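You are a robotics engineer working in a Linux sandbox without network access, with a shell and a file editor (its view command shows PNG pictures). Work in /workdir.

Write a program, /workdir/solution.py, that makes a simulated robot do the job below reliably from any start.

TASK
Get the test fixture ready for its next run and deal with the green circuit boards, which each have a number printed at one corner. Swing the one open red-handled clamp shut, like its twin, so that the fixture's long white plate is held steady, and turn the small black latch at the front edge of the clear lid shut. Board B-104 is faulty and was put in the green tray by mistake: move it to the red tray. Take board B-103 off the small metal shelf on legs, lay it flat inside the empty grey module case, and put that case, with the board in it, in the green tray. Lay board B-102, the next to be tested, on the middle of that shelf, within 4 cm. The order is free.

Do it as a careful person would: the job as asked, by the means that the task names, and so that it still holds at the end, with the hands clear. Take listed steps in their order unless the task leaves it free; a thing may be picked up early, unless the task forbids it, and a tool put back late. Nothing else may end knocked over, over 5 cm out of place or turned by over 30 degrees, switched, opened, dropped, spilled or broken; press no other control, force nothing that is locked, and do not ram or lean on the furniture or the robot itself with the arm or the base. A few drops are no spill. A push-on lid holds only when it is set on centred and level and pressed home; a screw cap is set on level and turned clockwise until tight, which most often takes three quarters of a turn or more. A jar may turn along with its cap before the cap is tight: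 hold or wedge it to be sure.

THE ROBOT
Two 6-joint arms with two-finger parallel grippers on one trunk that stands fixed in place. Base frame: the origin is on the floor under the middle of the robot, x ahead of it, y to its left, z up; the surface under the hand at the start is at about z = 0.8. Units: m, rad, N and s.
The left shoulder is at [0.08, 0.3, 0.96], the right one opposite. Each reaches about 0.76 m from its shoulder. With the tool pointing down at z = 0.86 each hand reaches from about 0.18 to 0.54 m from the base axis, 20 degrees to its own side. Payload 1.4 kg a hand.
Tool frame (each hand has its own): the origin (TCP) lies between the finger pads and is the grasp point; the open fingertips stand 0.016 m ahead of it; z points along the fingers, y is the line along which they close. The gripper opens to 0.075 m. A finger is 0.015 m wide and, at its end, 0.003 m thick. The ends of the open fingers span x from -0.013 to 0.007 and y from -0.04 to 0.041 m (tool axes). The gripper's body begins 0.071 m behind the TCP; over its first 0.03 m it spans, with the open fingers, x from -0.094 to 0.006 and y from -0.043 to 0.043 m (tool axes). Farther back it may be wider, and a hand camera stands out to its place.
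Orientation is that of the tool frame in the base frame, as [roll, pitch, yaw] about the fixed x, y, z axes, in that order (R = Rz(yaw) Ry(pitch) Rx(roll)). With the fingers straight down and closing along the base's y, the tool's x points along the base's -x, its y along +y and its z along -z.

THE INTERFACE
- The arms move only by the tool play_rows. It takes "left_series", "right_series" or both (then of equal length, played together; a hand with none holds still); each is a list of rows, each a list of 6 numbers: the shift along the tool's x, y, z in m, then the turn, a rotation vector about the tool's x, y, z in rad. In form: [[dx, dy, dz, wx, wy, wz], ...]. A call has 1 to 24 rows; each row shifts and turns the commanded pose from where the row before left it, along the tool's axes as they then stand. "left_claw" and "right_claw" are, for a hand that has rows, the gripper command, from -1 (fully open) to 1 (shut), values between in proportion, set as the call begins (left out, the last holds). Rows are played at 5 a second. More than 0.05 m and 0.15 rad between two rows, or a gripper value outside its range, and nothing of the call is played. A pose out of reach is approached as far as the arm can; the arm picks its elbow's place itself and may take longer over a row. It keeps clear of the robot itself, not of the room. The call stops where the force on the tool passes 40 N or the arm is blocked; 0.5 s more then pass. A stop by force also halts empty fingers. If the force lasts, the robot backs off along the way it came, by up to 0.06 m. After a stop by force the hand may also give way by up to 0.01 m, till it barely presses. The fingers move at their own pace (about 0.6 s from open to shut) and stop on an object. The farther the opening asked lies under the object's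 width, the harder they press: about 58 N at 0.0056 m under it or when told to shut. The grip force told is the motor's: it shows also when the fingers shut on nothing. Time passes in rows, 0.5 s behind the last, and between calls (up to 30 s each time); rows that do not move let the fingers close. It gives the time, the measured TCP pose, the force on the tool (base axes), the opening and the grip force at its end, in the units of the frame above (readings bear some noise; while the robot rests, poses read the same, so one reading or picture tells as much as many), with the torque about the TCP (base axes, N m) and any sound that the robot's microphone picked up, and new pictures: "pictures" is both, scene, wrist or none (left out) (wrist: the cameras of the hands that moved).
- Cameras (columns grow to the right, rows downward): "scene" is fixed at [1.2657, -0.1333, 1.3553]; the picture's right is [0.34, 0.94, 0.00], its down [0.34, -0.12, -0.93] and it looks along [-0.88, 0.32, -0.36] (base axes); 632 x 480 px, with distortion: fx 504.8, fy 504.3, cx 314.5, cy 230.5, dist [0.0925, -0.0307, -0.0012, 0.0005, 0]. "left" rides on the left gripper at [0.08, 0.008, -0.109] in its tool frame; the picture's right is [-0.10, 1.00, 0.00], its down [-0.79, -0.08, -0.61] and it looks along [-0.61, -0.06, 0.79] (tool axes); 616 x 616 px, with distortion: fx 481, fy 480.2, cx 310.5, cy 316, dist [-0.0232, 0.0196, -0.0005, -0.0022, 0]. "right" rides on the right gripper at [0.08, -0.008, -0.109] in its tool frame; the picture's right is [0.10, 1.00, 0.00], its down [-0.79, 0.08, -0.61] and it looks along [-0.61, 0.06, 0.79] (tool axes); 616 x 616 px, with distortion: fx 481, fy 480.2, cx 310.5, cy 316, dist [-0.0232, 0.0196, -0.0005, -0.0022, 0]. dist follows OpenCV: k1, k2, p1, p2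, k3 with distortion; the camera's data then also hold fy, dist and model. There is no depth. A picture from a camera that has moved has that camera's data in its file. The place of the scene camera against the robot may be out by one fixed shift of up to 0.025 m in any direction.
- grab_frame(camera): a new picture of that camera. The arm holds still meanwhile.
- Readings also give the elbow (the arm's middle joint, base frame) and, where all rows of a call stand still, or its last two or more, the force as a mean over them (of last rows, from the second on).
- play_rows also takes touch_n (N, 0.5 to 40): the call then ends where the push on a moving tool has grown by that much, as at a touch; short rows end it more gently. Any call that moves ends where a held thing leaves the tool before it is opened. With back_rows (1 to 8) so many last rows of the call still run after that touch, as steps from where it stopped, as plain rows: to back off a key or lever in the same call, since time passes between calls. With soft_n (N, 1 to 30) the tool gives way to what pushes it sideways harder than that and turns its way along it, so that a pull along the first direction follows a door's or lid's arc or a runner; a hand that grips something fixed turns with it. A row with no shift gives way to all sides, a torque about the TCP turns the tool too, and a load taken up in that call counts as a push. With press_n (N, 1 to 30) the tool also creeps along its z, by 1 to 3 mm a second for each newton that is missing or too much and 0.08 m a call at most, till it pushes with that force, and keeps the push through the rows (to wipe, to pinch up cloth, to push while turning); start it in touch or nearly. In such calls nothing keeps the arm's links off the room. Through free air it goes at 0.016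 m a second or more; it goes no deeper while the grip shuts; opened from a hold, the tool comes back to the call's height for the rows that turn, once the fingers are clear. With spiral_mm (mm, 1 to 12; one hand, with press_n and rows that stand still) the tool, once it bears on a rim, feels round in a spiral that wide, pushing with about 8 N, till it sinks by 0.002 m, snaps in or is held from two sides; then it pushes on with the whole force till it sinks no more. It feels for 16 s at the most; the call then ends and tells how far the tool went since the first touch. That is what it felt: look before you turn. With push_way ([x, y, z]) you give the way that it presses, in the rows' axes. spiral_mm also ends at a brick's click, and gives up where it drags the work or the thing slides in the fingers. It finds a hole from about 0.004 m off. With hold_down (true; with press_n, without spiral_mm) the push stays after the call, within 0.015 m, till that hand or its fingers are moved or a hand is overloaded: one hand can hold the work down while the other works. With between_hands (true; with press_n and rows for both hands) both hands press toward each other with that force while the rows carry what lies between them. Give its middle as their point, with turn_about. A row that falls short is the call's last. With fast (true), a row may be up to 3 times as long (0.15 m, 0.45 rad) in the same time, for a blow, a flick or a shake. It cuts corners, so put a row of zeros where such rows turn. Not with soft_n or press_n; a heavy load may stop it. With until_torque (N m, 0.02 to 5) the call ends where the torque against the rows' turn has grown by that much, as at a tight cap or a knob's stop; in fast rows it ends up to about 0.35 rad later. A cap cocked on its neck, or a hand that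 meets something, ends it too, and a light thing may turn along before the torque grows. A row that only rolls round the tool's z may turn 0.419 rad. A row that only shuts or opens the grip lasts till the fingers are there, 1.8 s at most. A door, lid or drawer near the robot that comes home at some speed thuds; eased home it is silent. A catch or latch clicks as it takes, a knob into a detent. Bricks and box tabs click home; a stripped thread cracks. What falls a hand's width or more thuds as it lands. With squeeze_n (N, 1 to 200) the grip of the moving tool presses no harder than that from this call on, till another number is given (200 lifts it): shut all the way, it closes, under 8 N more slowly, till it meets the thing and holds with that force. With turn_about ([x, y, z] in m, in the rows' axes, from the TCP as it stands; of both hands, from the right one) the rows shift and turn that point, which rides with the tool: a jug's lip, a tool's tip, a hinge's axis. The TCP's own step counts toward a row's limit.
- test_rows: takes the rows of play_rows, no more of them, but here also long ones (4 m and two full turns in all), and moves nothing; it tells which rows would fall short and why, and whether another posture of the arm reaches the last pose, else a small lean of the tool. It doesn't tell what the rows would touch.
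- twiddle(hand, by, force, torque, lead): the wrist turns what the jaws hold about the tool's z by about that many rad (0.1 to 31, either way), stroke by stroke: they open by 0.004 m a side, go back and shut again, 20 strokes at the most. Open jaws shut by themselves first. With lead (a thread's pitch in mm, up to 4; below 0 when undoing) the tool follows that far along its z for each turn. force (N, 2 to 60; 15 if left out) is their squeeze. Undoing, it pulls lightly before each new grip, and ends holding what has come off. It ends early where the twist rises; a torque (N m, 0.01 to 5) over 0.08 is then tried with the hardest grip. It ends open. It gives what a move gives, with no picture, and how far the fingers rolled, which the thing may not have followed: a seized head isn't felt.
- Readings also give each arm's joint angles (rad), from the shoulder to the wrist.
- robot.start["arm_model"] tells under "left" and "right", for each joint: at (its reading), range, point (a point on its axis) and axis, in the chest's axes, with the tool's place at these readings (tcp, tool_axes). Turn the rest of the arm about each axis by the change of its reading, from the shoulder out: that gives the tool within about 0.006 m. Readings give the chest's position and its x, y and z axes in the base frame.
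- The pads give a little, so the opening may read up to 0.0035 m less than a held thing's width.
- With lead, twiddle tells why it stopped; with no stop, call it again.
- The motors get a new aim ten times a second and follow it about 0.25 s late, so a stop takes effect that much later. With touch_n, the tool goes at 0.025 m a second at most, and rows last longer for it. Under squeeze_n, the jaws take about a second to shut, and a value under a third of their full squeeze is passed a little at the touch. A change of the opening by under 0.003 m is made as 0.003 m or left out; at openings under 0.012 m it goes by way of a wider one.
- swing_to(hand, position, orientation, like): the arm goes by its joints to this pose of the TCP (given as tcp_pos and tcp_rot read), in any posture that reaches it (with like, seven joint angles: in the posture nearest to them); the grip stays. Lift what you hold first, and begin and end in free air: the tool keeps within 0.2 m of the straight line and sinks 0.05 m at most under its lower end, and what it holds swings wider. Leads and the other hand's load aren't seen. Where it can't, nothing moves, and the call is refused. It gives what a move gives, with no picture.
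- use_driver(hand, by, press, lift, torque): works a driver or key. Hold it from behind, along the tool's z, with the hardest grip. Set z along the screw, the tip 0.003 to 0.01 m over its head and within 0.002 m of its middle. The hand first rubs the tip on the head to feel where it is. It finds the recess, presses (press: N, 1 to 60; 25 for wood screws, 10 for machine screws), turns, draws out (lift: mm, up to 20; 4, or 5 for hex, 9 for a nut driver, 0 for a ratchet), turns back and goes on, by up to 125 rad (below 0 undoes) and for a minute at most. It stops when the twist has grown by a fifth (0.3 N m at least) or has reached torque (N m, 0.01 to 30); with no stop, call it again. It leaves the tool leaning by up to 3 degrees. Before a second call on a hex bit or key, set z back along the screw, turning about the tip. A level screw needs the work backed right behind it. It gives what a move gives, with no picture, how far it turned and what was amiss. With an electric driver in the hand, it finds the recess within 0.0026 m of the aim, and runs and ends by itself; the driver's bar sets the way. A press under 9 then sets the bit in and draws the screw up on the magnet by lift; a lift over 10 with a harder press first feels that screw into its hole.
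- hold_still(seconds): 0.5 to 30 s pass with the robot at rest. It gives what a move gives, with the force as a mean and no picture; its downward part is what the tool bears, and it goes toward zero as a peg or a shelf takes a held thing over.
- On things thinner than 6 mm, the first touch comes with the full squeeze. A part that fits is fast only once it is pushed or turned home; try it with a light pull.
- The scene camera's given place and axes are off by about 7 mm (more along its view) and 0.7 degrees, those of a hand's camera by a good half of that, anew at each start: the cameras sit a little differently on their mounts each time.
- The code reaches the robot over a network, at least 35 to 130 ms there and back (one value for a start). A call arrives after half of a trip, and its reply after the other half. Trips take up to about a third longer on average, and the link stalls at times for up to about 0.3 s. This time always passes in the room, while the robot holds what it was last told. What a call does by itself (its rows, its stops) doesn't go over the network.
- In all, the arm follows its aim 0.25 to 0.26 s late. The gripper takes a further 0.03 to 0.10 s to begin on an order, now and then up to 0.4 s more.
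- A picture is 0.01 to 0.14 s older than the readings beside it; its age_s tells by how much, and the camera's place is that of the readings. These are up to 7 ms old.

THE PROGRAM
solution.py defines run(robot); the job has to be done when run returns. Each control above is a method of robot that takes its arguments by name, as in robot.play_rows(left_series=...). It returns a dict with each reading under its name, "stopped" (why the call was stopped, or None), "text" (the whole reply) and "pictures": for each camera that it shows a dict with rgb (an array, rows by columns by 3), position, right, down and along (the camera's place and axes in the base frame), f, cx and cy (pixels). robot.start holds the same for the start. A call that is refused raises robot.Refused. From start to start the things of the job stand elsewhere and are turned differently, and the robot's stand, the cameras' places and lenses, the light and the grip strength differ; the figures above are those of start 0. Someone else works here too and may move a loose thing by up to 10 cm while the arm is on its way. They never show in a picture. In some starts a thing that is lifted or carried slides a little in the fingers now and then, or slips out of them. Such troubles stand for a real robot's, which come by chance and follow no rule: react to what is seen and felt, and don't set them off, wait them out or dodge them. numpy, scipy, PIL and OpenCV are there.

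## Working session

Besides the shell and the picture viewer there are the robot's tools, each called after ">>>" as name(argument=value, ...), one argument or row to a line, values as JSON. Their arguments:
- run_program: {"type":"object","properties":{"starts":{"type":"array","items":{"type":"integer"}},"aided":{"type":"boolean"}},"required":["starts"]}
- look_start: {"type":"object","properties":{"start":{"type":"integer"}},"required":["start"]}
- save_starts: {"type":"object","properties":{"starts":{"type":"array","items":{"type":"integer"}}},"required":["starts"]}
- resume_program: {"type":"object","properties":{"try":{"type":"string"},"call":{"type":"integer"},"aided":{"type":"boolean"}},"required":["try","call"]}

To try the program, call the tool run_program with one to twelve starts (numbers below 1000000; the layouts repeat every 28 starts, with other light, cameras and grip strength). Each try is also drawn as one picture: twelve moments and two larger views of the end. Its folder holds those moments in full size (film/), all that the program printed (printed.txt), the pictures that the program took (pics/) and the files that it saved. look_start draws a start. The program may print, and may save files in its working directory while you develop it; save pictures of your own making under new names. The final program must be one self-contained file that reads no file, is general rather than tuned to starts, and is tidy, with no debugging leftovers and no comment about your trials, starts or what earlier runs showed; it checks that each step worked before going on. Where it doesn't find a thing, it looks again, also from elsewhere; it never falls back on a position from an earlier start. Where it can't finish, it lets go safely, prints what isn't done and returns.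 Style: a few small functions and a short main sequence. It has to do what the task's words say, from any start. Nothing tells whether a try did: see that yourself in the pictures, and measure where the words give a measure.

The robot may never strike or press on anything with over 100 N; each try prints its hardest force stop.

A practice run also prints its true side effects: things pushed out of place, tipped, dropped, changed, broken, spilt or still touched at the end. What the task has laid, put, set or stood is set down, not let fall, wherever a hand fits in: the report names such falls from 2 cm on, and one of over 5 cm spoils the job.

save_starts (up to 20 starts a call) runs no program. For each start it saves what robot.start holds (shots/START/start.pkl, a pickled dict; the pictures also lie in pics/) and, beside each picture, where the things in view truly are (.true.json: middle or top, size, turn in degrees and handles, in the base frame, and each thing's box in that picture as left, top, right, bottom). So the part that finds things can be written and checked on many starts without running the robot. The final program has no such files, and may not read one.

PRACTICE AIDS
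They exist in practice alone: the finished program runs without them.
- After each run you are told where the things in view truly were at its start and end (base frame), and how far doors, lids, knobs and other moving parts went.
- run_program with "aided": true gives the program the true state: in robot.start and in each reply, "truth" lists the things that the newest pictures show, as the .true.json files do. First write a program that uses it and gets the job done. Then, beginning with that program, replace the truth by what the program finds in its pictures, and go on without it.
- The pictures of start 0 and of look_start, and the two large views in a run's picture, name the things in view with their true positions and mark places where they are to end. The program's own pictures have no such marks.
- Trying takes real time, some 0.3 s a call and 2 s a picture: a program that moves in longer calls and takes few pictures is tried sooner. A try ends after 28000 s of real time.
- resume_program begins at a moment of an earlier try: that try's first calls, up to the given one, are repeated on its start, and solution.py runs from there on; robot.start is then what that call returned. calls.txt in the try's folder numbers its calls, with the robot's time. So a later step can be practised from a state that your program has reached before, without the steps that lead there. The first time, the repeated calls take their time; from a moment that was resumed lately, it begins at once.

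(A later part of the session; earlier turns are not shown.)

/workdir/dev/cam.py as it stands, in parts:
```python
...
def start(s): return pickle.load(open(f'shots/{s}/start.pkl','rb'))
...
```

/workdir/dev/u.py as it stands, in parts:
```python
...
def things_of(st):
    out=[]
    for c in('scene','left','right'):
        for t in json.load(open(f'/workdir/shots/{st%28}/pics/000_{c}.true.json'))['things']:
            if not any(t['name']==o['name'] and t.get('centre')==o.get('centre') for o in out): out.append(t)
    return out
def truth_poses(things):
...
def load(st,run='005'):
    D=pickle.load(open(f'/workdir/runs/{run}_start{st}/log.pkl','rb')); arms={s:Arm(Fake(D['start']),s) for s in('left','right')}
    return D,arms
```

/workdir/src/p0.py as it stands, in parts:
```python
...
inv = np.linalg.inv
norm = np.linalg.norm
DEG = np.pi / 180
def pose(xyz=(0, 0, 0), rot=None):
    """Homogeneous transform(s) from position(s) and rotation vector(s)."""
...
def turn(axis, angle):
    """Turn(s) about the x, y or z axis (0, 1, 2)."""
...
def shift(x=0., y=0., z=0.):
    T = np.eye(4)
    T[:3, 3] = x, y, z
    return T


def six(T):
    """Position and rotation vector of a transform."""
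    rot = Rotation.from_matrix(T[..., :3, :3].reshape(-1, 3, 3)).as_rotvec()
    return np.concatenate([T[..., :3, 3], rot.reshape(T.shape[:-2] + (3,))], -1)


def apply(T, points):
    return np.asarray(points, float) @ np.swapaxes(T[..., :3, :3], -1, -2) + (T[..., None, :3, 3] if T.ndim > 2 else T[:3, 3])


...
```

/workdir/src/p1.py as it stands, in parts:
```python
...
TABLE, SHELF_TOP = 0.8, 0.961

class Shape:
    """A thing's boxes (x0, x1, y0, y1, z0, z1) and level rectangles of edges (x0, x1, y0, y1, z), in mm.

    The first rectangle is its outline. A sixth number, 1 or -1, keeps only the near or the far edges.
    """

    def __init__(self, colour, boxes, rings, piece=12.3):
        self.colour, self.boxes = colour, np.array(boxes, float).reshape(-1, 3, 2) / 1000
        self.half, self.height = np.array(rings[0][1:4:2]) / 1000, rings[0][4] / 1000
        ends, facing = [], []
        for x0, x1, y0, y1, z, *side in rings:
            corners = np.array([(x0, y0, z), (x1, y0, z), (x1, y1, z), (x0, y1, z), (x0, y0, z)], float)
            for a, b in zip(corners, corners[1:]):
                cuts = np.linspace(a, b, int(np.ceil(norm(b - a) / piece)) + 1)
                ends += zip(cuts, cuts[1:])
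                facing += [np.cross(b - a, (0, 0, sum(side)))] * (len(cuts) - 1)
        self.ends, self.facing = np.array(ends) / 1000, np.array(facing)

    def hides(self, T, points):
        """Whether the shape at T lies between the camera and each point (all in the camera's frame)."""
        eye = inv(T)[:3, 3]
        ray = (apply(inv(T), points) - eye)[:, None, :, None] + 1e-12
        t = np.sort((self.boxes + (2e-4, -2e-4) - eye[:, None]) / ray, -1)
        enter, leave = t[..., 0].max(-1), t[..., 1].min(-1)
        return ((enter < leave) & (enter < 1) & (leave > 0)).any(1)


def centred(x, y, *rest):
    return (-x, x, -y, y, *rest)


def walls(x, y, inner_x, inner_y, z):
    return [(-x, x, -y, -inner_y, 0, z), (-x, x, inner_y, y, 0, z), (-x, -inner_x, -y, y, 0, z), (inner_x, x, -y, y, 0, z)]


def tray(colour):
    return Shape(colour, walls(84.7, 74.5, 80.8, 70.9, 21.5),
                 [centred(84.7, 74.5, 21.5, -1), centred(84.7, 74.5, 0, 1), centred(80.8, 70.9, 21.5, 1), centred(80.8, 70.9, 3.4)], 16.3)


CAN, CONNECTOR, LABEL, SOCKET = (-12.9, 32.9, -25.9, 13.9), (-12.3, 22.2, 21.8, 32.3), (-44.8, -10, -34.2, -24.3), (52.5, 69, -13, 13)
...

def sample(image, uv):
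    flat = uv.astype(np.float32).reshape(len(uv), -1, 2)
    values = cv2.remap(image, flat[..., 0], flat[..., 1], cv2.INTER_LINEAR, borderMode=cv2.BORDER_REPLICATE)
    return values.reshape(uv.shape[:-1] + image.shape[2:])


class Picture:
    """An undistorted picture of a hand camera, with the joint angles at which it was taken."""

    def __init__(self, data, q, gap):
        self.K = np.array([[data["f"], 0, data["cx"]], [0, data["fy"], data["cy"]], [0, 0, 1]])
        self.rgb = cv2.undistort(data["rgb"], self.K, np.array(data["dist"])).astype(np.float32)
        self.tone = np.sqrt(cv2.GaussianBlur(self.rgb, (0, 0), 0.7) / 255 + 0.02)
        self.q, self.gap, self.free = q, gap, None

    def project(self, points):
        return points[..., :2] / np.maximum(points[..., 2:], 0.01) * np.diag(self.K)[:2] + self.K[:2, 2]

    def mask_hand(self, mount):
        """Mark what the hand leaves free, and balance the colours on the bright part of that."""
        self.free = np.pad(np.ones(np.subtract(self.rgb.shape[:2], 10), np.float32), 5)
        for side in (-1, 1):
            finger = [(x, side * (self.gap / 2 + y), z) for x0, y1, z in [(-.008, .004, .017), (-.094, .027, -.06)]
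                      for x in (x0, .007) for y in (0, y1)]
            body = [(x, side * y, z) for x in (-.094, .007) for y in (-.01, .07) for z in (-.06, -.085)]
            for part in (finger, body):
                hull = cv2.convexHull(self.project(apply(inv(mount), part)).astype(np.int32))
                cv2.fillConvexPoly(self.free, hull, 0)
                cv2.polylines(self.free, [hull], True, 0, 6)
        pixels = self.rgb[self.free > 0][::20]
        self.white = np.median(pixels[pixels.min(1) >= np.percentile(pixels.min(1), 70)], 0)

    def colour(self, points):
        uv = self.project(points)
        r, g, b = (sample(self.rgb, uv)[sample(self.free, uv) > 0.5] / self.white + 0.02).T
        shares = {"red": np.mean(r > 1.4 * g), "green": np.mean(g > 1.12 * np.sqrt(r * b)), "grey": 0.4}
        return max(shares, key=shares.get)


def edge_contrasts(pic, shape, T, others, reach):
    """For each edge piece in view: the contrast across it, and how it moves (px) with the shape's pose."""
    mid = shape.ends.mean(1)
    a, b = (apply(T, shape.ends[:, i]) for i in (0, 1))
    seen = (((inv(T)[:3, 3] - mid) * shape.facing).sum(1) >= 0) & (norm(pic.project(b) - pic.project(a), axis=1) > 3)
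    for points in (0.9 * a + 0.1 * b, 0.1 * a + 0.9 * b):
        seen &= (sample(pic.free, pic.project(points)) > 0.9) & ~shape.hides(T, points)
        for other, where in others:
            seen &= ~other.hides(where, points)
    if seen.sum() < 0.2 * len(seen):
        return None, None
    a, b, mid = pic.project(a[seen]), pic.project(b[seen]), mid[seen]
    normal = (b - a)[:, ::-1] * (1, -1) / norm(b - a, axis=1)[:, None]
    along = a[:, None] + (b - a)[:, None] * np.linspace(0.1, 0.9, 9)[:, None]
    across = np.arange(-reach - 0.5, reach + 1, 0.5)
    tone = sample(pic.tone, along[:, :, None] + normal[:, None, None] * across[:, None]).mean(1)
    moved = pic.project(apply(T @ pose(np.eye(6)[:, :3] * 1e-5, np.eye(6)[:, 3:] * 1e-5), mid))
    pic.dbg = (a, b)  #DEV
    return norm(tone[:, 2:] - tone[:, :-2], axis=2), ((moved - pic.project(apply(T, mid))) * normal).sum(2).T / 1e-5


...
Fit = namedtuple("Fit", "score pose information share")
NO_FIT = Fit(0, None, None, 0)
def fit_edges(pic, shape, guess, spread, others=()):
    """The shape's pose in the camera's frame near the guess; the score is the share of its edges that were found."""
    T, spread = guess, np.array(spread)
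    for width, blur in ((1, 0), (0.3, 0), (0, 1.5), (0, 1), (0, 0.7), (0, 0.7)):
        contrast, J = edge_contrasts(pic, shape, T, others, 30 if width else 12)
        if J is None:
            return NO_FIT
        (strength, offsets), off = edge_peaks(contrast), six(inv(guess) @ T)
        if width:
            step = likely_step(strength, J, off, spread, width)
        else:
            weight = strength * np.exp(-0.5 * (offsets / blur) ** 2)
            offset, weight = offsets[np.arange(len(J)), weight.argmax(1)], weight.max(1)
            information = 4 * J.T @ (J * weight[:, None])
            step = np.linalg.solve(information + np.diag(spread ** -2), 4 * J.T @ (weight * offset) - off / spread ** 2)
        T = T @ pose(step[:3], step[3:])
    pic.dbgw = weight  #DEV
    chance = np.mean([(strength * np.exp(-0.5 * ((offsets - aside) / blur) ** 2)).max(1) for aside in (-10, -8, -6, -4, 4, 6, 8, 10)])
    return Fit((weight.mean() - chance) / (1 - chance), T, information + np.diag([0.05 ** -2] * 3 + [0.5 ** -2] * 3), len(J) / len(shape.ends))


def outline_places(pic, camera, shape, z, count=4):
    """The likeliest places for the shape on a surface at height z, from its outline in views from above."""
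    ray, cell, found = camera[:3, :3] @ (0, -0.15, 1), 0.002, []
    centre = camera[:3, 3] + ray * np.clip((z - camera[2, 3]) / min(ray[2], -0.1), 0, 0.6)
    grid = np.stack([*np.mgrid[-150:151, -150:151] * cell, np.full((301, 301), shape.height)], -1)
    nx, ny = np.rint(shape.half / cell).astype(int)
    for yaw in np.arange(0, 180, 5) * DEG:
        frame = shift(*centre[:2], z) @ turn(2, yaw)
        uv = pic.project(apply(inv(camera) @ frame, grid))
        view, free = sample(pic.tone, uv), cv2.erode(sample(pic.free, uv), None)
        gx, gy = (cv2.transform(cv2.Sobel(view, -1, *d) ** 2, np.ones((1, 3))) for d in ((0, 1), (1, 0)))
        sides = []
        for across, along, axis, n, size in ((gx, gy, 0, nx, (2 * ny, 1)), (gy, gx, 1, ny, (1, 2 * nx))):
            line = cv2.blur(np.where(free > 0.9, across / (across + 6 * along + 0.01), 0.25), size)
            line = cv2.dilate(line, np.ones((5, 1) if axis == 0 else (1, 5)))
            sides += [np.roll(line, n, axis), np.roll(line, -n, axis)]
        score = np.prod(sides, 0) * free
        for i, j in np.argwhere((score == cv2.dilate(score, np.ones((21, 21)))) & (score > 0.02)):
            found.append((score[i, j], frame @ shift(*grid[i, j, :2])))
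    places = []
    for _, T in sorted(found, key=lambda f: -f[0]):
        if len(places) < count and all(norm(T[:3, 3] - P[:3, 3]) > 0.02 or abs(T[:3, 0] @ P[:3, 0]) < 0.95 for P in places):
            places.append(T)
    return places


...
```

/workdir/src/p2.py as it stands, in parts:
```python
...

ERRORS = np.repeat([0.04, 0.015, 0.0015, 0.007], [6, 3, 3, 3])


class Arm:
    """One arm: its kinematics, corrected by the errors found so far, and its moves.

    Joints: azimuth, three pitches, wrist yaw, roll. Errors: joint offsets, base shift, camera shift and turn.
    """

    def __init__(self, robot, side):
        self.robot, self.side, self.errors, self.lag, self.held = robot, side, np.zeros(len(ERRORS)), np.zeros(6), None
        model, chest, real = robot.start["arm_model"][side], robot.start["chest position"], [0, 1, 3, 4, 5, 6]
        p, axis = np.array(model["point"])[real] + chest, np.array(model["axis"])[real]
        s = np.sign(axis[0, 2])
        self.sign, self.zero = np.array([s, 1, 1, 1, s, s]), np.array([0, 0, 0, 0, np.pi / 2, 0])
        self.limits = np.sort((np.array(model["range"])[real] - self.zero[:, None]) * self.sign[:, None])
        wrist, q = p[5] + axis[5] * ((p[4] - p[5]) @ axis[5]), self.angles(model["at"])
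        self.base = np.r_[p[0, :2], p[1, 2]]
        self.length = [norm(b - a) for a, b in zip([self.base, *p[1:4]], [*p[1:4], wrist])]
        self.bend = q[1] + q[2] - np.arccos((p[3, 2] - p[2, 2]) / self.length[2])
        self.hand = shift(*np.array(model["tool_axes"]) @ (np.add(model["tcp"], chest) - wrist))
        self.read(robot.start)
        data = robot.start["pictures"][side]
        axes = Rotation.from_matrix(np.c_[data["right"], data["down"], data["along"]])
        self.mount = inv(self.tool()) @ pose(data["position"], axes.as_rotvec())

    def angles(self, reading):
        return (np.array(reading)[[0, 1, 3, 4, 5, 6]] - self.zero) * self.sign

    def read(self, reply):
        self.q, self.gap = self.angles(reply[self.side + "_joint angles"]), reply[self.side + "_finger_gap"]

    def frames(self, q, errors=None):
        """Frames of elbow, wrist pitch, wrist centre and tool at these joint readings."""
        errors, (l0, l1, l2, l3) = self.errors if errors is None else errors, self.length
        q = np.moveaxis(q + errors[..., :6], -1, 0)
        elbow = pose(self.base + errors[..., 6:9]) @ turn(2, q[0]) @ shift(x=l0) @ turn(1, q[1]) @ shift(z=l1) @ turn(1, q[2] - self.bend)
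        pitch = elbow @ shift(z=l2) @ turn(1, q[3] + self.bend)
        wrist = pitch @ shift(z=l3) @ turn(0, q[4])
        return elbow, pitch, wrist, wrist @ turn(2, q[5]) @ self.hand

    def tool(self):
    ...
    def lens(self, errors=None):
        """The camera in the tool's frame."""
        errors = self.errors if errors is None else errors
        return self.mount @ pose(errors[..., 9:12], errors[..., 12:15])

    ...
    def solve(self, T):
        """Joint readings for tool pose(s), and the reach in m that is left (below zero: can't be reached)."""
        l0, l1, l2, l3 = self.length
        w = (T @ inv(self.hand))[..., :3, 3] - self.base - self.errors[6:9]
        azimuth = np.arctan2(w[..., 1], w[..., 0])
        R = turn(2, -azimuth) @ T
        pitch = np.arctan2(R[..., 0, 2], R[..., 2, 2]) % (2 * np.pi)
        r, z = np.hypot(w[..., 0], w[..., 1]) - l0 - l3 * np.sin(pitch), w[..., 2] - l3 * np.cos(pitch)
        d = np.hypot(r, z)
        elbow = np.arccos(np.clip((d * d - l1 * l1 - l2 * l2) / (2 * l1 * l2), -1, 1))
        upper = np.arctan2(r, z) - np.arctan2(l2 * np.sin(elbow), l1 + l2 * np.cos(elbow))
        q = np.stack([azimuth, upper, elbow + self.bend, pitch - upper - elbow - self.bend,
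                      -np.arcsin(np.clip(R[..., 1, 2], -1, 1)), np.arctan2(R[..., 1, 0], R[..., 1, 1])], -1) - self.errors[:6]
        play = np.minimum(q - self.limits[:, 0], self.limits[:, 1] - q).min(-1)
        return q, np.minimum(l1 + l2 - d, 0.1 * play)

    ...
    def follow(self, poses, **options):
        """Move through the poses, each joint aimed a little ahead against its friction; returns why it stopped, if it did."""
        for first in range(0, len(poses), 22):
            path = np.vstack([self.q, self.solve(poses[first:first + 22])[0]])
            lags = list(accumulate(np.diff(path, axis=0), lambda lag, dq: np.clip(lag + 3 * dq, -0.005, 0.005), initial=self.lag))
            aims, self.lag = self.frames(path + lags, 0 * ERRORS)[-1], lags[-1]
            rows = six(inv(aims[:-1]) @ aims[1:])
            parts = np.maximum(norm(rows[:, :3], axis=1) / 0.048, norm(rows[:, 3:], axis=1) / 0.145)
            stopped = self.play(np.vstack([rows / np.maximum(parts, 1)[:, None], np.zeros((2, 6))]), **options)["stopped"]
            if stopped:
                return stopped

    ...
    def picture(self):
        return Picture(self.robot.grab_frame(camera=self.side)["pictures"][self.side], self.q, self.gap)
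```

```bash
cd /workdir; python3 - <<'E'
s=open('/workdir/src/p1.py').read()
s=s.replace('''    The first rectangle is its outline. A sixth number, 1 or -1, keeps only the near or the far edges.
    """

    def __init__(self, colour, boxes, rings, piece=12.3):
        self.colour, self.boxes = colour, np.array(boxes, float).reshape(-1, 3, 2) / 1000
        self.half, self.height = np.array(rings[0][1:4:2]) / 1000, rings[0][4] / 1000
        ends, facing = [], []
        for x0, x1, y0, y1, z, *side in rings:
            corners = np.array([(x0, y0, z), (x1, y0, z), (x1, y1, z), (x0, y1, z), (x0, y0, z)], float)
            for a, b in zip(corners, corners[1:]):
                cuts = np.linspace(a, b, int(np.ceil(norm(b - a) / piece)) + 1)
                ends += zip(cuts, cuts[1:])
                facing += [np.cross(b - a, (0, 0, sum(side)))] * (len(cuts) - 1)
        self.ends, self.facing = np.array(ends) / 1000, np.array(facing)
''','''    The first rectangle is its outline; a sixth number, 1 or -1, keeps only the near or the far edges.
    Further rectangles are named by the colour that lies along them.
    """

    def __init__(self, boxes, rings, piece=12.3, **colours):
        self.boxes = np.array(boxes, float).reshape(-1, 3, 2) / 1000
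        self.half, self.height = np.array(rings[0][1:4:2]) / 1000, rings[0][4] / 1000
        self.ends = np.vstack([pieces(ring, piece) for ring in rings])
        self.facing = np.vstack([np.cross(np.diff(pieces(ring, piece), axis=1)[:, 0], (0, 0, sum(ring[5:]))) for ring in rings])
        self.colours = {name: pieces(ring, piece / 2)[:, 0] for name, ring in colours.items()}
''')
s=s.replace('''class Shape:''','''def pieces(ring, length):
    """Both ends (m) of the pieces of a level rectangle (x0, x1, y0, y1, z in mm)."""
    x0, x1, y0, y1, z = ring[:5]
    corners = np.array([(x0, y0, z), (x1, y0, z), (x1, y1, z), (x0, y1, z), (x0, y0, z)], float)
    cuts = np.vstack([np.linspace(a, b, int(norm(b - a) / length) + 1, endpoint=False) for a, b in zip(corners, corners[1:])])
    return np.stack([cuts, np.roll(cuts, -1, 0)], 1) / 1000


class Shape:''')
a=s.index('def tray(colour)'); b=s.index('def sample(')
s=s[:a]+'''CAN, CONNECTOR, LABEL = (-12.9, 32.9, -25.9, 13.9), (-12.3, 22.2, 21.8, 32.3), (-44.8, -10, -34.2, -24.3)
BOARD = Shape([centred(47, 36, 0, 2), (*CAN, 2, 17.1), (*CONNECTOR, 2, 10.4), (-40, -21, 12, 20, 2, 11)],
              [centred(47, 36, 2, -1), centred(47, 36, 0, 1), (*CAN, 17.1), (*CAN, 2), (*CONNECTOR, 10.4), (*CONNECTOR, 2), (*LABEL, 2.2)],
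              green=centred(43, 33, 2), pale=(-4, 24, -17, 5, 17))
SOCKET = (52.5, 69, -13, 13)
CASE_BOXES = walls(52.2, 41.1, 49, 38, 14.5) + [centred(52.2, 41.1, 0, 1.8), (*SOCKET, 0, 13.5)]
CASE_RINGS = [centred(52.2, 41.1, 14.5), centred(52.2, 41.1, 0, 1), centred(49, 38, 14.5), (*SOCKET, 13.5), (*SOCKET, 0, 1)]
CASE = Shape(CASE_BOXES, CASE_RINGS + [centred(49, 38, 1.8)], pale=centred(30, 20, 2), dark=(56, 66, -10, 10, 11))
FULL_CASE = Shape(CASE_BOXES + [centred(33, 26, 0, 19)], CASE_RINGS, dark=(56, 66, -10, 10, 11))
SHELF = Shape([centred(64, 63.6, -7.5, 0)], [centred(64, 63.6, 0), centred(64, 63.6, -7.5, 1)], 14, pale=centred(57, 57, 0))
TRAY_BOXES = walls(84.7, 74.5, 80.8, 70.9, 21.5)
TRAY_RINGS = [centred(84.7, 74.5, 21.5, -1), centred(84.7, 74.5, 0, 1), centred(80.8, 70.9, 21.5, 1), centred(80.8, 70.9, 3.4)]
GREEN_TRAY, RED_TRAY = (Shape(TRAY_BOXES, TRAY_RINGS, 16.3, **{colour: centred(76, 66, 15)}) for colour in ("green", "red"))


'''+s[b:]
s=s.replace('''    """An undistorted picture of a hand camera, with the joint angles at which it was taken."""

    def __init__(self, data, q, gap):''','''    """An undistorted picture of a hand's camera, with the state of the arm that took it."""

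    def __init__(self, data, arm):''')
s=s.replace('''        self.q, self.gap, self.free = q, gap, None
''','''        self.arm, self.q, self.gap = arm, arm.q, arm.gap
        self.mask_hand()

    def camera(self):
        return self.arm.camera(self.q)
''')
s=s.replace('def mask_hand(self, mount):','def mask_hand(self):').replace('apply(inv(mount), part)','apply(inv(self.arm.lens()), part)')
a=s.index('    def colour(self'); b=s.index('def edge_contrasts')
s=s[:a]+'''    def shows(self, colour, points):
        """Whether a fair share of the points in view has the colour."""
        uv = self.project(points)
        found = coloured(sample(self.rgb, uv)[sample(self.free, uv) > 0.5] / self.white, colour)
        return found.sum() >= 0.3 * len(found)


def coloured(rgb, colour):
    r, g, b = np.moveaxis(rgb + 0.02, -1, 0)
    red, green, dark = r > 1.5 * g, g > 1.13 * np.sqrt(r * b), r + g + b < 1
    return {"red": red, "green": green, "dark": dark, "pale": ~(red | green | dark)}[colour]


'''+s[b:]
s=s.replace('''def outline_places(pic, camera, shape, z, count=4):
    """The likeliest places for the shape on a surface at height z, from its outline in views from above."""
    ray, cell, found = camera[:3, :3] @ (0, -0.15, 1), 0.002, []
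''','''def outline_places(pic, shape, z):
    """Likely places for the shape on a surface at height z, from its outline in views from above."""
    camera, cell, found = pic.camera(), 0.002, []
    ray = camera[:3, :3] @ (0, -0.15, 1)
''')
a=s.index('    places = []\n')
s=s[:a]+'''    colour, points = next(iter(shape.colours.items()))
    return distinct(T for _, T in sorted(found, key=lambda f: -f[0]) if pic.shows(colour, apply(inv(camera) @ T, points)))[:5]


def alike(A, B, distance=0.01, angle=0.15):
    return norm(A[:3, 3] - B[:3, 3]) < distance and norm(six(inv(A) @ B)[3:]) < angle


def distinct(poses):
    kept = []
    for T in poses:
        kept += [] if any(alike(T, other, 0.015) for other in kept) else [T]
    return kept


def search(pic, shape, z, spread, others=()):
    """The fits of the shape on a surface at about height z, the best first."""
    guesses = [[inv(pic.camera()) @ place @ turn(2, flip) for flip in (0, np.pi)] for place in outline_places(pic, shape, z)]
    fits = [max((fit_edges(pic, shape, guess, spread, others) for guess in pair), key=lambda f: f.score) for pair in guesses]
    return sorted((fit for fit in fits if fit.score > 0.35), key=lambda f: -f.score)
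'''
s=s.replace('''    chance = np.mean(''','''    if not all(pic.shows(colour, apply(T, points)) for colour, points in shape.colours.items()):
        return Fit(0, T, information, len(J) / len(shape.ends))
    chance = np.mean(''')
open('/workdir/src/p1.py','w').write(s)

s=open('/workdir/src/p2.py').read()
s=s.replace('''ERRORS = np.repeat([0.04, 0.015, 0.0015, 0.007], [6, 3, 3, 3])
''','''ERRORS = np.array([.01, .02, .02, .04, .04, .04, .01, .005, .005, .005, .02, .002, .002, .002, .003, .007, .007, .007])
BACKLASH = np.array([.002, 0, 0, 0, .0014, 0])
''')
s=s.replace('Errors: joint offsets, base shift, camera shift and turn.','Errors: joint offsets, base shift and turn, hand shift, camera turn.')
s=s.replace('''        self.read(robot.start)
''','''        self.q = self.angles(robot.start[side + "_joint angles"])
        self.read(robot.start)
''')
s=s.replace('''        self.q, self.gap = self.angles(reply[self.side + "_joint angles"]), reply[self.side + "_finger_gap"]
''','''        motors = self.angles(reply[self.side + "_joint angles"])
        self.q, self.gap = np.clip(self.q, motors - BACKLASH, motors + BACKLASH), reply[self.side + "_finger_gap"]
''')
s=s.replace('''        elbow = pose(self.base + errors[..., 6:9]) @ turn(2, q[0]) @ shift(x=l0) @ turn(1, q[1]) @ shift(z=l1) @ turn(1, q[2] - self.bend)
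''','''        shoulder = pose(self.base + errors[..., 6:9], errors[..., 9:12]) @ turn(2, q[0]) @ shift(x=l0) @ turn(1, q[1])
        elbow = shoulder @ shift(z=l1) @ turn(1, q[2] - self.bend)
''')
s=s.replace('wrist @ turn(2, q[5]) @ self.hand\n','wrist @ turn(2, q[5]) @ self.hand @ pose(errors[..., 12:15])\n')
s=s.replace('''        errors = self.errors if errors is None else errors
        return self.mount @ pose(errors[..., 9:12], errors[..., 12:15])''','''        return pose(rot=(self.errors if errors is None else errors)[..., 15:]) @ self.mount''')
s=s.replace('''        w = (T @ inv(self.hand))[..., :3, 3] - self.base - self.errors[6:9]
''','''        T = inv(pose(self.base + self.errors[6:9], self.errors[9:12])) @ T @ inv(self.hand @ pose(self.errors[12:15]))
        w = T[..., :3, 3]
''')
s=s.replace('np.clip(lag + 3 * dq, -0.005, 0.005)','np.clip(lag + 3 * dq, -LAG, LAG)').replace('BACKLASH = np.array([.002, 0, 0, 0, .0014, 0])\n','BACKLASH = np.array([.002, 0, 0, 0, .0014, 0])\nLAG = 0.005 + BACKLASH\n')
s=s.replace('''["pictures"][self.side], self.q, self.gap)''','''["pictures"][self.side], self)

    def find_fingertips(self, pics):
        """Shift the camera's mount so that the open fingertips lie where the pictures show them."""
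        brightest, seen = np.max([pic.rgb.mean(2) for pic in pics], 0), []
        tips = apply(inv(self.mount), [(0.006, side * (self.gap / 2 + 0.0015), 0.016) for side in (-1, 1)])
        for u, v in pics[0].project(tips).astype(int):
            window = brightest[v - 45:v + 70, u - 45:u + 45]
            dark = window < (np.percentile(window[-20:], 10) + np.median(window[:20])) / 2
            labels = cv2.connectedComponents(dark.astype(np.uint8))[1]
            rows, columns = np.nonzero(labels == np.bincount(labels[-1], dark[-1]).argmax())
            top = rows < rows.min() + 6
            seen.append((u - 45 + columns[top].mean(), v - 48.2 + rows[top].mean()))
        fit = least_squares(lambda t: (pics[0].project(tips - t) - seen).ravel(), np.zeros(3))
        if np.abs(fit.fun).max() < 3 and norm(fit.x) < 0.025:
            self.mount = self.mount @ shift(*fit.x)
        for pic in pics:
            pic.mask_hand()''')
open('/workdir/src/p2.py','w').write(s)
E
cat > src/p3.py <<'E'
from p2 import *

WIDE, NEAR = [.005, .005, .008, .04, .04, .04], [.004, .004, .002, .008, .008, .04]
Sighting = namedtuple("Sighting", "arm q thing pose whitening")


class Thing:
    """A thing where it lies now, with how surely (m) its height is known."""

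    def __init__(self, shape, where, slack=0.0005):
        self.shape, self.pose, self.height, self.slack = shape, where, where[2, 3], slack


def levelled(T, z=None):
    return shift(*T[:2, 3], T[2, 3] if z is None else z) @ turn(2, np.arctan2(T[1, 0] - T[0, 1], T[0, 0] + T[1, 1]))


def sighting(pic, thing, fit):
    noise = inv(fit.information) + np.diag([0.0005 + 0.002 * fit.pose[2, 3]] * 3 + [0.004] * 3) ** 2
    return Sighting(pic.arm, pic.q, thing, fit.pose, np.linalg.cholesky(inv(noise)).T)


def calibrate(sightings, doubts=(4, 3)):
    """Fit the arms' errors and the things' poses to all sightings; the odd ones out count for less."""
    n, arms, things = len(ERRORS), *(list(dict.fromkeys(getattr(s, key) for s in sightings)) for key in ("arm", "thing"))
    cuts = np.cumsum([0] + [n] * len(arms) + [6] * len(things))
    slot = {item: np.arange(a, b) for item, a, b in zip(arms + things, cuts, cuts[1:])}
    nudge = np.eye(n + 7)[:, 1:] * 1e-6
    nudged = pose(nudge[:, n:n + 3], nudge[:, n + 3:])
    for doubt in doubts if sightings else ():
        weights = np.concatenate([ERRORS ** -2] * len(arms) + [np.array([1, 1, t.slack, 10 * t.slack, 10 * t.slack, 10]) ** -2 for t in things])
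        H = np.diag(weights)
        g = weights * np.concatenate([arm.errors for arm in arms] + [six(inv(levelled(t.pose, t.height)) @ t.pose) for t in things])
        for s in sightings:
            r = six(inv(s.arm.camera(s.q, s.arm.errors + nudge[:, :n]) @ s.pose) @ s.thing.pose @ nudged) @ s.whitening.T
            J, weight, index = (r[1:] - r[0]) / 1e-6, 1 / (1 + r[0] @ r[0] / doubt ** 2), np.r_[slot[s.arm], slot[s.thing]]
            H[np.ix_(index, index)] += weight * J @ J.T
            g[index] += weight * J @ r[0]
        step = -np.linalg.solve(H, g)
        for arm in arms:
            arm.errors = arm.errors + step[slot[arm]]
        for thing in things:
            thing.pose = thing.pose @ pose(*step[slot[thing]].reshape(2, 3))


def blockers(pic, things, but=None):
    """What may hide an edge, in the camera's frame."""
    held = [(pic.arm.held.shape, inv(pic.arm.lens()) @ pic.arm.held.pose)] if pic.arm.held else []
    return held + [(thing.shape, inv(pic.camera()) @ thing.pose) for thing in things if thing is not but]


def fit_near(pic, thing, things):
    """The thing's fit where it is thought to be; a fit that strays from there counts as a miss."""
    guess = inv(pic.camera()) @ thing.pose
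    if not 0.05 < guess[2, 3] < 0.62:
        return NO_FIT
    fit = fit_edges(pic, thing.shape, guess, NEAR, blockers(pic, things, thing))
    return fit if fit.pose is None or alike(guess, fit.pose, 0.008 + 0.015 * guess[2, 3], 0.1) else fit._replace(score=0)


def locate(pics, shape, z, things):
    """Where the shape lies flat at height z: the places that the pictures together bear out, the surest first."""
    fits = [(fit.score * fit.share, pic.camera() @ fit.pose) for pic in pics for fit in search(pic, shape, z, NEAR, blockers(pic, things))]
    places = distinct(levelled(T, z) for _, T in sorted(fits, key=lambda f: -f[0]) if abs(T[2, 3] - z) < 0.008 and T[2, 2] > 0.998)
    found = [Thing(shape, T) for T in places[:10]]
    support = {thing: sum((fit.score - 0.35) * fit.share for fit in (fit_near(pic, thing, things) for pic in pics)) for thing in found}
    for t in found: t.support = support[t]  #DEV
    return sorted((thing for thing in found if support[thing] > -9), key=support.get, reverse=True)


def calibrate_on_boards(pics):
    """A first calibration, from the boards that the pictures show at about the table's height."""
    boards, sightings = [], []
    for pic in pics:
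        for fit in search(pic, BOARD, TABLE, WIDE):
            place = levelled(pic.camera() @ fit.pose, TABLE + 0.002)
            if fit.score > 0.55 and fit.share > 0.42:
                boards += [] if any(alike(b.pose, place, 0.07, 0.3) for b in boards) else [Thing(BOARD, place, 0.002)]
                sightings.append(sighting(pic, min(boards, key=lambda b: norm(b.pose - place)), fit))
    calibrate(sightings, (100, 30, 10, 5, 3, 3))
    return sightings
E
cat > dev/t18.py <<'E'
from u import *
from p3 import *
from multiprocessing import Pool
cv2.setNumThreads(1)
def job(st):
    D,arms=load(st); P=truth_poses(things_of(st)); pics=[]; out=[]; t0=time.time()
    for l in D['log']:
        if l['tag'] in('survey','pick-off shelf'): a=arms[l['side']]; a.q=l['q']; a.gap=l['gap']; pics.append(Picture(l['data'],a)); pics[-1].tag=l['tag']
    for a in arms.values(): a.find_fingertips([p for p in pics if p.arm is a])
    S=calibrate_on_boards([p for p in pics if p.tag=='survey']); out.append(f"== {st} sightings {[sum(s.arm is a for s in S) for a in arms.values()]} {time.time()-t0:.0f}s")
    known=[]
    for shape,z,names in((GREEN_TRAY,.8,['green tray']),(RED_TRAY,.8,['red tray']),(CASE,.8,['case']),(BOARD,.8,['B-102']),(BOARD,.8034,['B-104']),(BOARD,.961,['B-103']),(SHELF,.961,['shelf'])):
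        F=locate(pics,shape,z,known); m=names[0]; line=f'{m:10s}'
        for t in F[:4]:
            e=six(inv(P[m])@t.pose) if m in P else np.zeros(6); per=90 if m=='shelf' else 180 if 'tray' in m else 360
            line+=f" | {t.support:.2f} d={norm(e[:3])*1000:.0f} y={(e[5]/DEG+per/2)%per-per/2:.0f}"
        out.append(line)
        if F and m not in('B-102',): known.append(F[0])
    return '\n'.join(out)+f' {time.time()-t0:.0f}s'
if __name__=='__main__': print('\n'.join(Pool(2).map(job,(1,2,3,4,8,13,35,44),1)))
E
./py dev/t18.py
```

```text
== 1 sightings [11, 8] 9s
green tray | 0.92 d=7 y=-0 | 0.88 d=6 y=-0 | 0.27 d=10 y=89 | 0.25 d=18 y=90
red tray   | 0.46 d=6 y=-0 | 0.41 d=3 y=-0 | 0.06 d=6 y=89 | 0.05 d=12 y=89
case       | 1.50 d=3 y=-0 | -0.45 d=268 y=-7
B-102      | 1.62 d=4 y=0 | 1.26 d=226 y=78 | 0.34 d=214 y=-100
B-104      | 1.63 d=223 y=-78 | 1.29 d=5 y=-0 | 0.27 d=17 y=-180
B-103      | 0.69 d=6 y=1 | -0.38 d=401 y=90 | -0.52 d=474 y=175 | -0.65 d=458 y=85
shelf      | 2.52 d=5 y=-0 | 2.48 d=5 y=0 | 2.30 d=12 y=-1 | 2.24 d=11 y=-1 94s
== 2 sightings [3, 6] 8s
green tray | 0.36 d=6 y=-1 | 0.36 d=7 y=0 | 0.15 d=26 y=90 | 0.01 d=578 y=-87
red tray   | 0.84 d=0 y=0 | 0.83 d=0 y=0 | 0.46 d=0 y=0 | 0.44 d=0 y=0
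case       | 1.74 d=9 y=-0 | -0.18 d=373 y=-68 | -2.47 d=24 y=-89
B-102      | 1.64 d=7 y=-0 | 0.23 d=229 y=-104 | 0.14 d=30 y=-1 | 0.02 d=561 y=168
B-104      | 1.63 d=232 y=104 | 0.24 d=3 y=0 | 0.16 d=243 y=103 | 0.04 d=533 y=-87
B-103      | 0.82 d=5 y=0 | -0.10 d=443 y=88 | -0.19 d=426 y=178 | -0.20 d=441 y=178
shelf      | 1.72 d=9 y=-1 | 1.72 d=10 y=-0 | 1.72 d=10 y=-0 | 1.69 d=8 y=-0 90s
== 3 sightings [0, 8] 8s
green tray | 0.31 d=9 y=-1 | 0.31 d=9 y=-1 | 0.11 d=36 y=-90 | 0.10 d=980 y=-90
red tray   | 0.48 d=0 y=0 | 0.35 d=0 y=0 | 0.18 d=0 y=0 | 0.16 d=0 y=0
case       | -0.56 d=187 y=151 | -1.09 d=9 y=-1 | -1.12 d=48 y=2 | -1.19 d=29 y=2
B-102      | 0.50 d=7 y=-0 | 0.46 d=242 y=146 | 0.00 d=818 y=-27 | -0.14 d=21 y=89
B-104      | 0.46 d=5 y=-0 | 0.42 d=248 y=-147 | 0.00 d=895 y=-174 | -0.04 d=249 y=-57
B-103      | 0.78 d=7 y=0 | -0.01 d=513 y=-84 | -0.12 d=524 y=9 | -0.14 d=411 y=1
shelf      | 1.64 d=9 y=0 | 1.61 d=7 y=-0 | 1.53 d=10 y=-0 | 1.35 d=11 y=0 87s
== 4 sightings [6, 6] 9s
green tray | 0.82 d=0 y=0 | 0.82 d=0 y=0 | 0.33 d=0 y=0 | 0.28 d=0 y=0
red tray   | 0.14 d=3 y=-2 | 0.14 d=2 y=-1 | 0.12 d=13 y=-1 | 0.02 d=13 y=89
case       | 1.61 d=4 y=-0 | -0.08 d=270 y=-178 | -0.24 d=16 y=0 | -0.55 d=686 y=-2
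B-102      | 1.17 d=2 y=-0 | 0.60 d=242 y=39 | 0.60 d=748 y=41 | -0.02 d=243 y=-141
B-104      | 1.18 d=239 y=-39 | 0.64 d=5 y=0 | 0.60 d=513 y=2 | -0.02 d=5 y=180
B-103      | 0.15 d=4 y=1 | 0.00 d=521 y=-102 | 0.00 d=524 y=4 | -0.50 d=15 y=1
shelf      | 1.17 d=5 y=0 | 1.16 d=8 y=-0 | 1.15 d=8 y=-1 | 0.50 d=502 y=1 87s
== 8 sightings [8, 10] 9s
green tray | 0.66 d=8 y=-1 | 0.61 d=13 y=-1 | 0.23 d=25 y=-89 | 0.22 d=24 y=90
red tray   | 0.35 d=21 y=0 | 0.26 d=9 y=0 | 0.25 d=8 y=0 | 0.18 d=28 y=0
case       | 1.78 d=7 y=-1 | -1.02 d=203 y=55
B-102      | 1.88 d=9 y=0 | 1.17 d=217 y=134 | 0.02 d=617 y=153 | 0.02 d=198 y=-46
B-104      | 1.90 d=224 y=-134 | 1.17 d=7 y=-0 | 0.01 d=482 y=19 | -0.52 d=215 y=135
B-103      | 0.38 d=8 y=-0 | -0.35 d=24 y=1 | -0.35 d=477 y=-108 | -0.62 d=14 y=-83
shelf      | 2.11 d=15 y=-1 | 2.07 d=16 y=-0 | 2.03 d=15 y=-0 | 1.76 d=13 y=0 99s
== 13 sightings [2, 7] 9s
green tray | 0.40 d=2 y=1 | 0.38 d=2 y=1 | 0.18 d=18 y=-89 | 0.00 d=816 y=-1
red tray   | 1.02 d=0 y=0 | 1.00 d=0 y=0 | 0.23 d=0 y=0 | 0.23 d=0 y=0
case       | 1.57 d=4 y=1 | 0.00 d=563 y=113 | 0.00 d=548 y=113 | -0.25 d=365 y=24
B-102      | 1.24 d=3 y=1 | 0.30 d=245 y=107 | 0.00 d=748 y=-73 | -0.11 d=13 y=91
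B-104      | 1.24 d=248 y=-105 | 0.31 d=3 y=1 | 0.00 d=812 y=-179 | -0.12 d=362 y=-1
B-103      | 0.25 d=34 y=1 | -0.07 d=414 y=-63 | -0.08 d=413 y=27 | -0.14 d=388 y=-153
shelf      | 2.43 d=12 y=0 | 2.19 d=6 y=1 | 2.17 d=13 y=1 | 2.11 d=5 y=1 98s
== 35 sightings [6, 9] 10s
green tray | 0.69 d=4 y=-0 | 0.69 d=6 y=-0 | 0.56 d=19 y=0 | 0.08 d=12 y=90
red tray   | 0.58 d=10 y=-0 | 0.54 d=10 y=-0 | 0.51 d=8 y=-0 | 0.17 d=10 y=89
case       | 0.05 d=6 y=-0
B-102      | 1.59 d=3 y=-0 | 0.95 d=228 y=168 | -0.11 d=212 y=-12 | -0.15 d=592 y=-119
B-104      | 1.56 d=231 y=-168 | 1.04 d=1 y=-0 | -0.11 d=20 y=-179 | -0.68 d=26 y=-180
B-103      | 0.85 d=4 y=-0 | -0.20 d=416 y=17 | -0.20 d=443 y=17 | -0.44 d=406 y=-162
shelf      | 3.11 d=8 y=-0 | 3.08 d=8 y=0 | 3.08 d=9 y=0 | 3.00 d=8 y=-0 104s
== 44 sightings [8, 9] 11s
green tray | 0.90 d=0 y=0 | 0.89 d=0 y=0 | 0.44 d=0 y=0 | 0.20 d=0 y=0
red tray   | 0.24 d=5 y=0 | 0.24 d=5 y=0 | 0.16 d=17 y=2 | 0.11 d=9 y=89
case       | 0.48 d=6 y=-1 | -0.13 d=261 y=155 | -0.25 d=635 y=-164 | -2.20 d=19 y=89
B-102      | 2.05 d=3 y=-1 | 0.73 d=215 y=-8 | 0.35 d=725 y=-6 | -0.34 d=617 y=-140
B-104      | 1.96 d=216 y=6 | 0.74 d=1 y=-1 | 0.35 d=509 y=2 | -0.32 d=537 y=-133
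B-103      | 0.81 d=2 y=-1 | -0.51 d=24 y=0 | -0.54 d=508 y=131 | -0.55 d=338 y=41
shelf      | 1.65 d=3 y=-1 | 1.61 d=4 y=-1 | 1.59 d=2 y=-0 | 1.49 d=1 y=0 101s
```

```bash
cd /workdir; python3 - <<'E'
s=open('/workdir/src/p1.py').read()
s=s.replace('''    camera, cell, found = pic.camera(), 0.002, []
''','''    camera, cell, found = pic.camera(), shape.half[0] / 19, []
''')
s=s.replace('''    grid = np.stack([*np.mgrid[-150:151, -150:151] * cell, np.full((301, 301), shape.height)], -1)
''','''    x, y = np.mgrid[-0.28:0.28:cell, -0.28:0.28:cell]
    grid = np.stack([x, y, 0 * x + shape.height], -1)
''').replace('np.arange(0, 180, 5) * DEG','np.arange(0, 180, 6) * DEG')
s=s.replace('''line = cv2.dilate(line, np.ones((5, 1) if axis == 0 else (1, 5)))''','''line = cv2.dilate(line, np.ones((3, 1) if axis == 0 else (1, 3)))''')
s=s.replace('''    colour, points = next(iter(shape.colours.items()))
    return distinct(T for _, T in sorted(found, key=lambda f: -f[0]) if pic.shows(colour, apply(inv(camera) @ T, points)))[:5]
''','''    places = []
    for _, T in sorted(found, key=lambda f: -f[0]):
        if len(places) < 4 and not any(alike(T, P, 0.015, 0.15) for P in places) and any(pic.shows(shape, inv(camera) @ T @ flip) for flip in shape.flips):
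            places.append(T)
    return places
''')
a=s.index('def alike(')
s=s[:a]+'''def alike(A, B, distance, angle):
    return norm(A[:3, 3] - B[:3, 3]) < distance and norm(six(inv(A) @ B)[3:]) < angle


def search(pic, shape, z, spread, others=()):
    """The fits of the shape on a surface at about height z, the best first."""
    fits = [fit_edges(pic, shape, inv(pic.camera()) @ place @ flip, spread, others) for place in outline_places(pic, shape, z) for flip in shape.flips]
    return sorted((fit for fit in fits if fit.score > 0.35), key=lambda f: -f.score)
'''
s=s.replace('''        self.colours = {name''','''        self.flips = turn(2, np.array([0, np.pi] if len(colours) > 1 else [0]))
        self.colours = {name''')
a=s.index('    def shows('); b=s.index('def coloured')
s=s[:a]+'''    def shows(self, shape, T):
        """Whether a fair share of the shape at T (camera frame) has the colours that it should have."""
        for colour, points in shape.colours.items():
            uv = self.project(apply(T, points))
            seen = (sample(self.free, uv) > 0.5) & ~shape.hides(T, apply(T, points))
            if coloured(sample(self.rgb, uv)[seen] / self.white, colour).sum() < 0.3 * seen.sum() - 0.5:
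                return False
        return True


'''+s[b:]
s=s.replace('''    if not all(pic.shows(colour, apply(T, points)) for colour, points in shape.colours.items()):
        return Fit(0, T, information, len(J) / len(shape.ends))
''','')
s=s.replace('''    return Fit((weight.mean() - chance) / (1 - chance), T,''','''    score = (weight.mean() - chance) / (1 - chance) * pic.shows(shape, T)
    return Fit(score, T,''')
s=s.replace('dark=(56, 66, -10, 10, 11))\nFULL_CASE = Shape(CASE_BOXES + [centred(33, 26, 0, 19)], CASE_RINGS, dark=(56, 66, -10, 10, 11))','dark=(56, 67, -11, 11, 13.5))\nFULL_CASE = Shape(CASE_BOXES + [centred(33, 26, 0, 19)], CASE_RINGS, green=centred(43, 32, 4), dark=(56, 67, -11, 11, 13.5))')
s=s.replace('r + g + b < 1\n','r + g + b < 1.25\n')
open('/workdir/src/p1.py','w').write(s)

s=open('/workdir/src/p3.py').read()
a=s.index('def locate('); b=s.index('def calibrate_on_boards')
s=s[:a]+'''def locate(pics, shape, z, things=()):
    """Where the shape lies flat at height z: the places that the pictures vote for, the surest first."""
    votes = []
    for pic in pics:
        for fit in search(pic, shape, z, NEAR, blockers(pic, things)):
            T = pic.camera() @ fit.pose
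            if abs(T[2, 3] - z) < 0.012 and T[2, 2] > 0.997:
                votes.append(((fit.score - 0.3) * fit.share, pic, levelled(T, z)))
    same = 4 // len(shape.flips) ** 2 if shape is SHELF else 2 // len(shape.flips)

    def support(T):
        agree = [(vote, pic) for vote, pic, other in votes if any(alike(T @ turn(2, 2 * np.pi * k / same), other, 0.025, 0.15) for k in range(same))]
        return sum({pic: vote for vote, pic in sorted(agree, key=lambda a: a[0])}.values())

    places = []
    for vote, _, T in sorted(votes, key=lambda v: -support(v[2]) - v[0]):
        places += [] if any(alike(T, other, 0.05, 4) for other in places) else [T]
    locate.dbg = [support(T) for T in places]  #DEV
    return places


'''+s[b:]
open('/workdir/src/p3.py','w').write(s)
s=open('/workdir/dev/t18.py').read()
s=s.replace("(BOARD,.8,['B-102']),(BOARD,.8034,['B-104']),(BOARD,.961,['B-103']),","").replace("F=locate(pics,shape,z,known);","F=locate(pics if z<.9 else [p for p in pics if p.q[1:4].sum()<2.7],shape,z);").replace("for t in F[:4]:","for T,sup in zip(F[:3],locate.dbg):").replace("@t.pose","@T").replace("t.support","sup").replace("        if F and m not in('B-102',): known.append(F[0])\n","")
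s=s.replace("    known=[]\n","    out[-1]+=str([(t.pose[:2,3],sum(s.thing is t for s in S)) for t in dict.fromkeys(s.thing for s in S)]).replace('array','')\n")
open('/workdir/dev/t18.py','w').write(s)
E
./py dev/t18.py
```

```text
== 1 sightings [8, 9] 7s[(([ 0.32, -0.  ]), 11), (([ 0.45, -0.18]), 6)]
green tray | 1.27 d=15 y=-0
red tray   | 0.94 d=5 y=-0
case       | 0.79 d=3 y=-0 | 0.11 d=265 y=174
shelf      | 1.81 d=6 y=0 | 0.22 d=197 y=-0 | 0.08 d=59 y=-0 23s
== 2 sightings [3, 5] 7s[(([ 0.26, -0.14]), 6), (([ 0.4 , -0.33]), 2)]
green tray | 0.65 d=10 y=-1 | 0.07 d=841 y=-88
red tray   | 1.05 d=0 y=0
case       | 1.72 d=8 y=-0 | 0.14 d=572 y=21 | 0.06 d=413 y=109
shelf      | 1.53 d=10 y=-0 | 0.23 d=460 y=-0 | 0.18 d=477 y=-0 22s
== 3 sightings [0, 6] 5s[(([ 0.26, -0.23]), 4), (([ 0.39, -0.43]), 2)]
green tray | 0.38 d=9 y=-0 | 0.14 d=967 y=1 | 0.05 d=850 y=3
red tray   | 0.78 d=0 y=0
case       | 0.95 d=8 y=-0 | 0.59 d=48 y=1 | 0.07 d=190 y=151
shelf      | 0.82 d=7 y=0 | 0.21 d=506 y=1 | 0.15 d=351 y=0 19s
== 4 sightings [5, 8] 6s[(([0.24, 0.15]), 8), (([ 0.62, -0.49]), 3), (([ 0.4 , -0.03]), 2)]
green tray | 0.78 d=0 y=0
red tray   | 0.26 d=6 y=-0
case       | 1.76 d=3 y=-0 | 0.08 d=270 y=-178 | 0.06 d=546 y=87
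shelf      | 0.87 d=4 y=1 | 0.35 d=503 y=1 | 0.20 d=126 y=0 20s
== 8 sightings [6, 12] 6s[(([ 0.32, -0.  ]), 12), (([ 0.45, -0.18]), 6)]
green tray | 1.17 d=7 y=-0 | 0.04 d=147 y=-90
red tray   | 0.67 d=9 y=0
case       | 1.34 d=6 y=-0 | 0.10 d=270 y=146
shelf      | 1.28 d=14 y=0 | 0.15 d=444 y=-0 | 0.11 d=369 y=1 20s
== 13 sightings [3, 4] 6s[(([ 0.25, -0.13]), 5), (([ 0.4 , -0.33]), 2)]
green tray | 0.47 d=8 y=1 | 0.16 d=833 y=-89 | 0.03 d=531 y=-24
red tray   | 1.15 d=0 y=0
case       | 1.56 d=5 y=2 | 0.14 d=543 y=113 | 0.06 d=481 y=26
shelf      | 1.48 d=8 y=0 | 0.30 d=462 y=-0 | 0.18 d=494 y=0 20s
== 35 sightings [2, 10] 7s[(([ 0.26, -0.04]), 8), (([ 0.4 , -0.23]), 3), (([ 0.41, -0.21]), 1)]
green tray | 0.97 d=5 y=-0
red tray   | 0.66 d=9 y=-1
case       | 0.76 d=6 y=-1 | 0.03 d=193 y=-148 | 0.03 d=476 y=-143
shelf      | 1.86 d=8 y=-1 | 0.18 d=365 y=0 | 0.13 d=462 y=-1 22s
== 44 sightings [6, 7] 6s[(([0.29, 0.16]), 11), (([ 0.61, -0.5 ]), 2)]
green tray | 0.97 d=0 y=0 | 0.03 d=0 y=0
red tray   | 0.29 d=4 y=0
case       | 0.92 d=6 y=-1 | 0.10 d=262 y=-25 | 0.08 d=632 y=16
shelf      | 1.33 d=2 y=0 | 0.43 d=507 y=0 | 0.06 d=203 y=-1 20s
```

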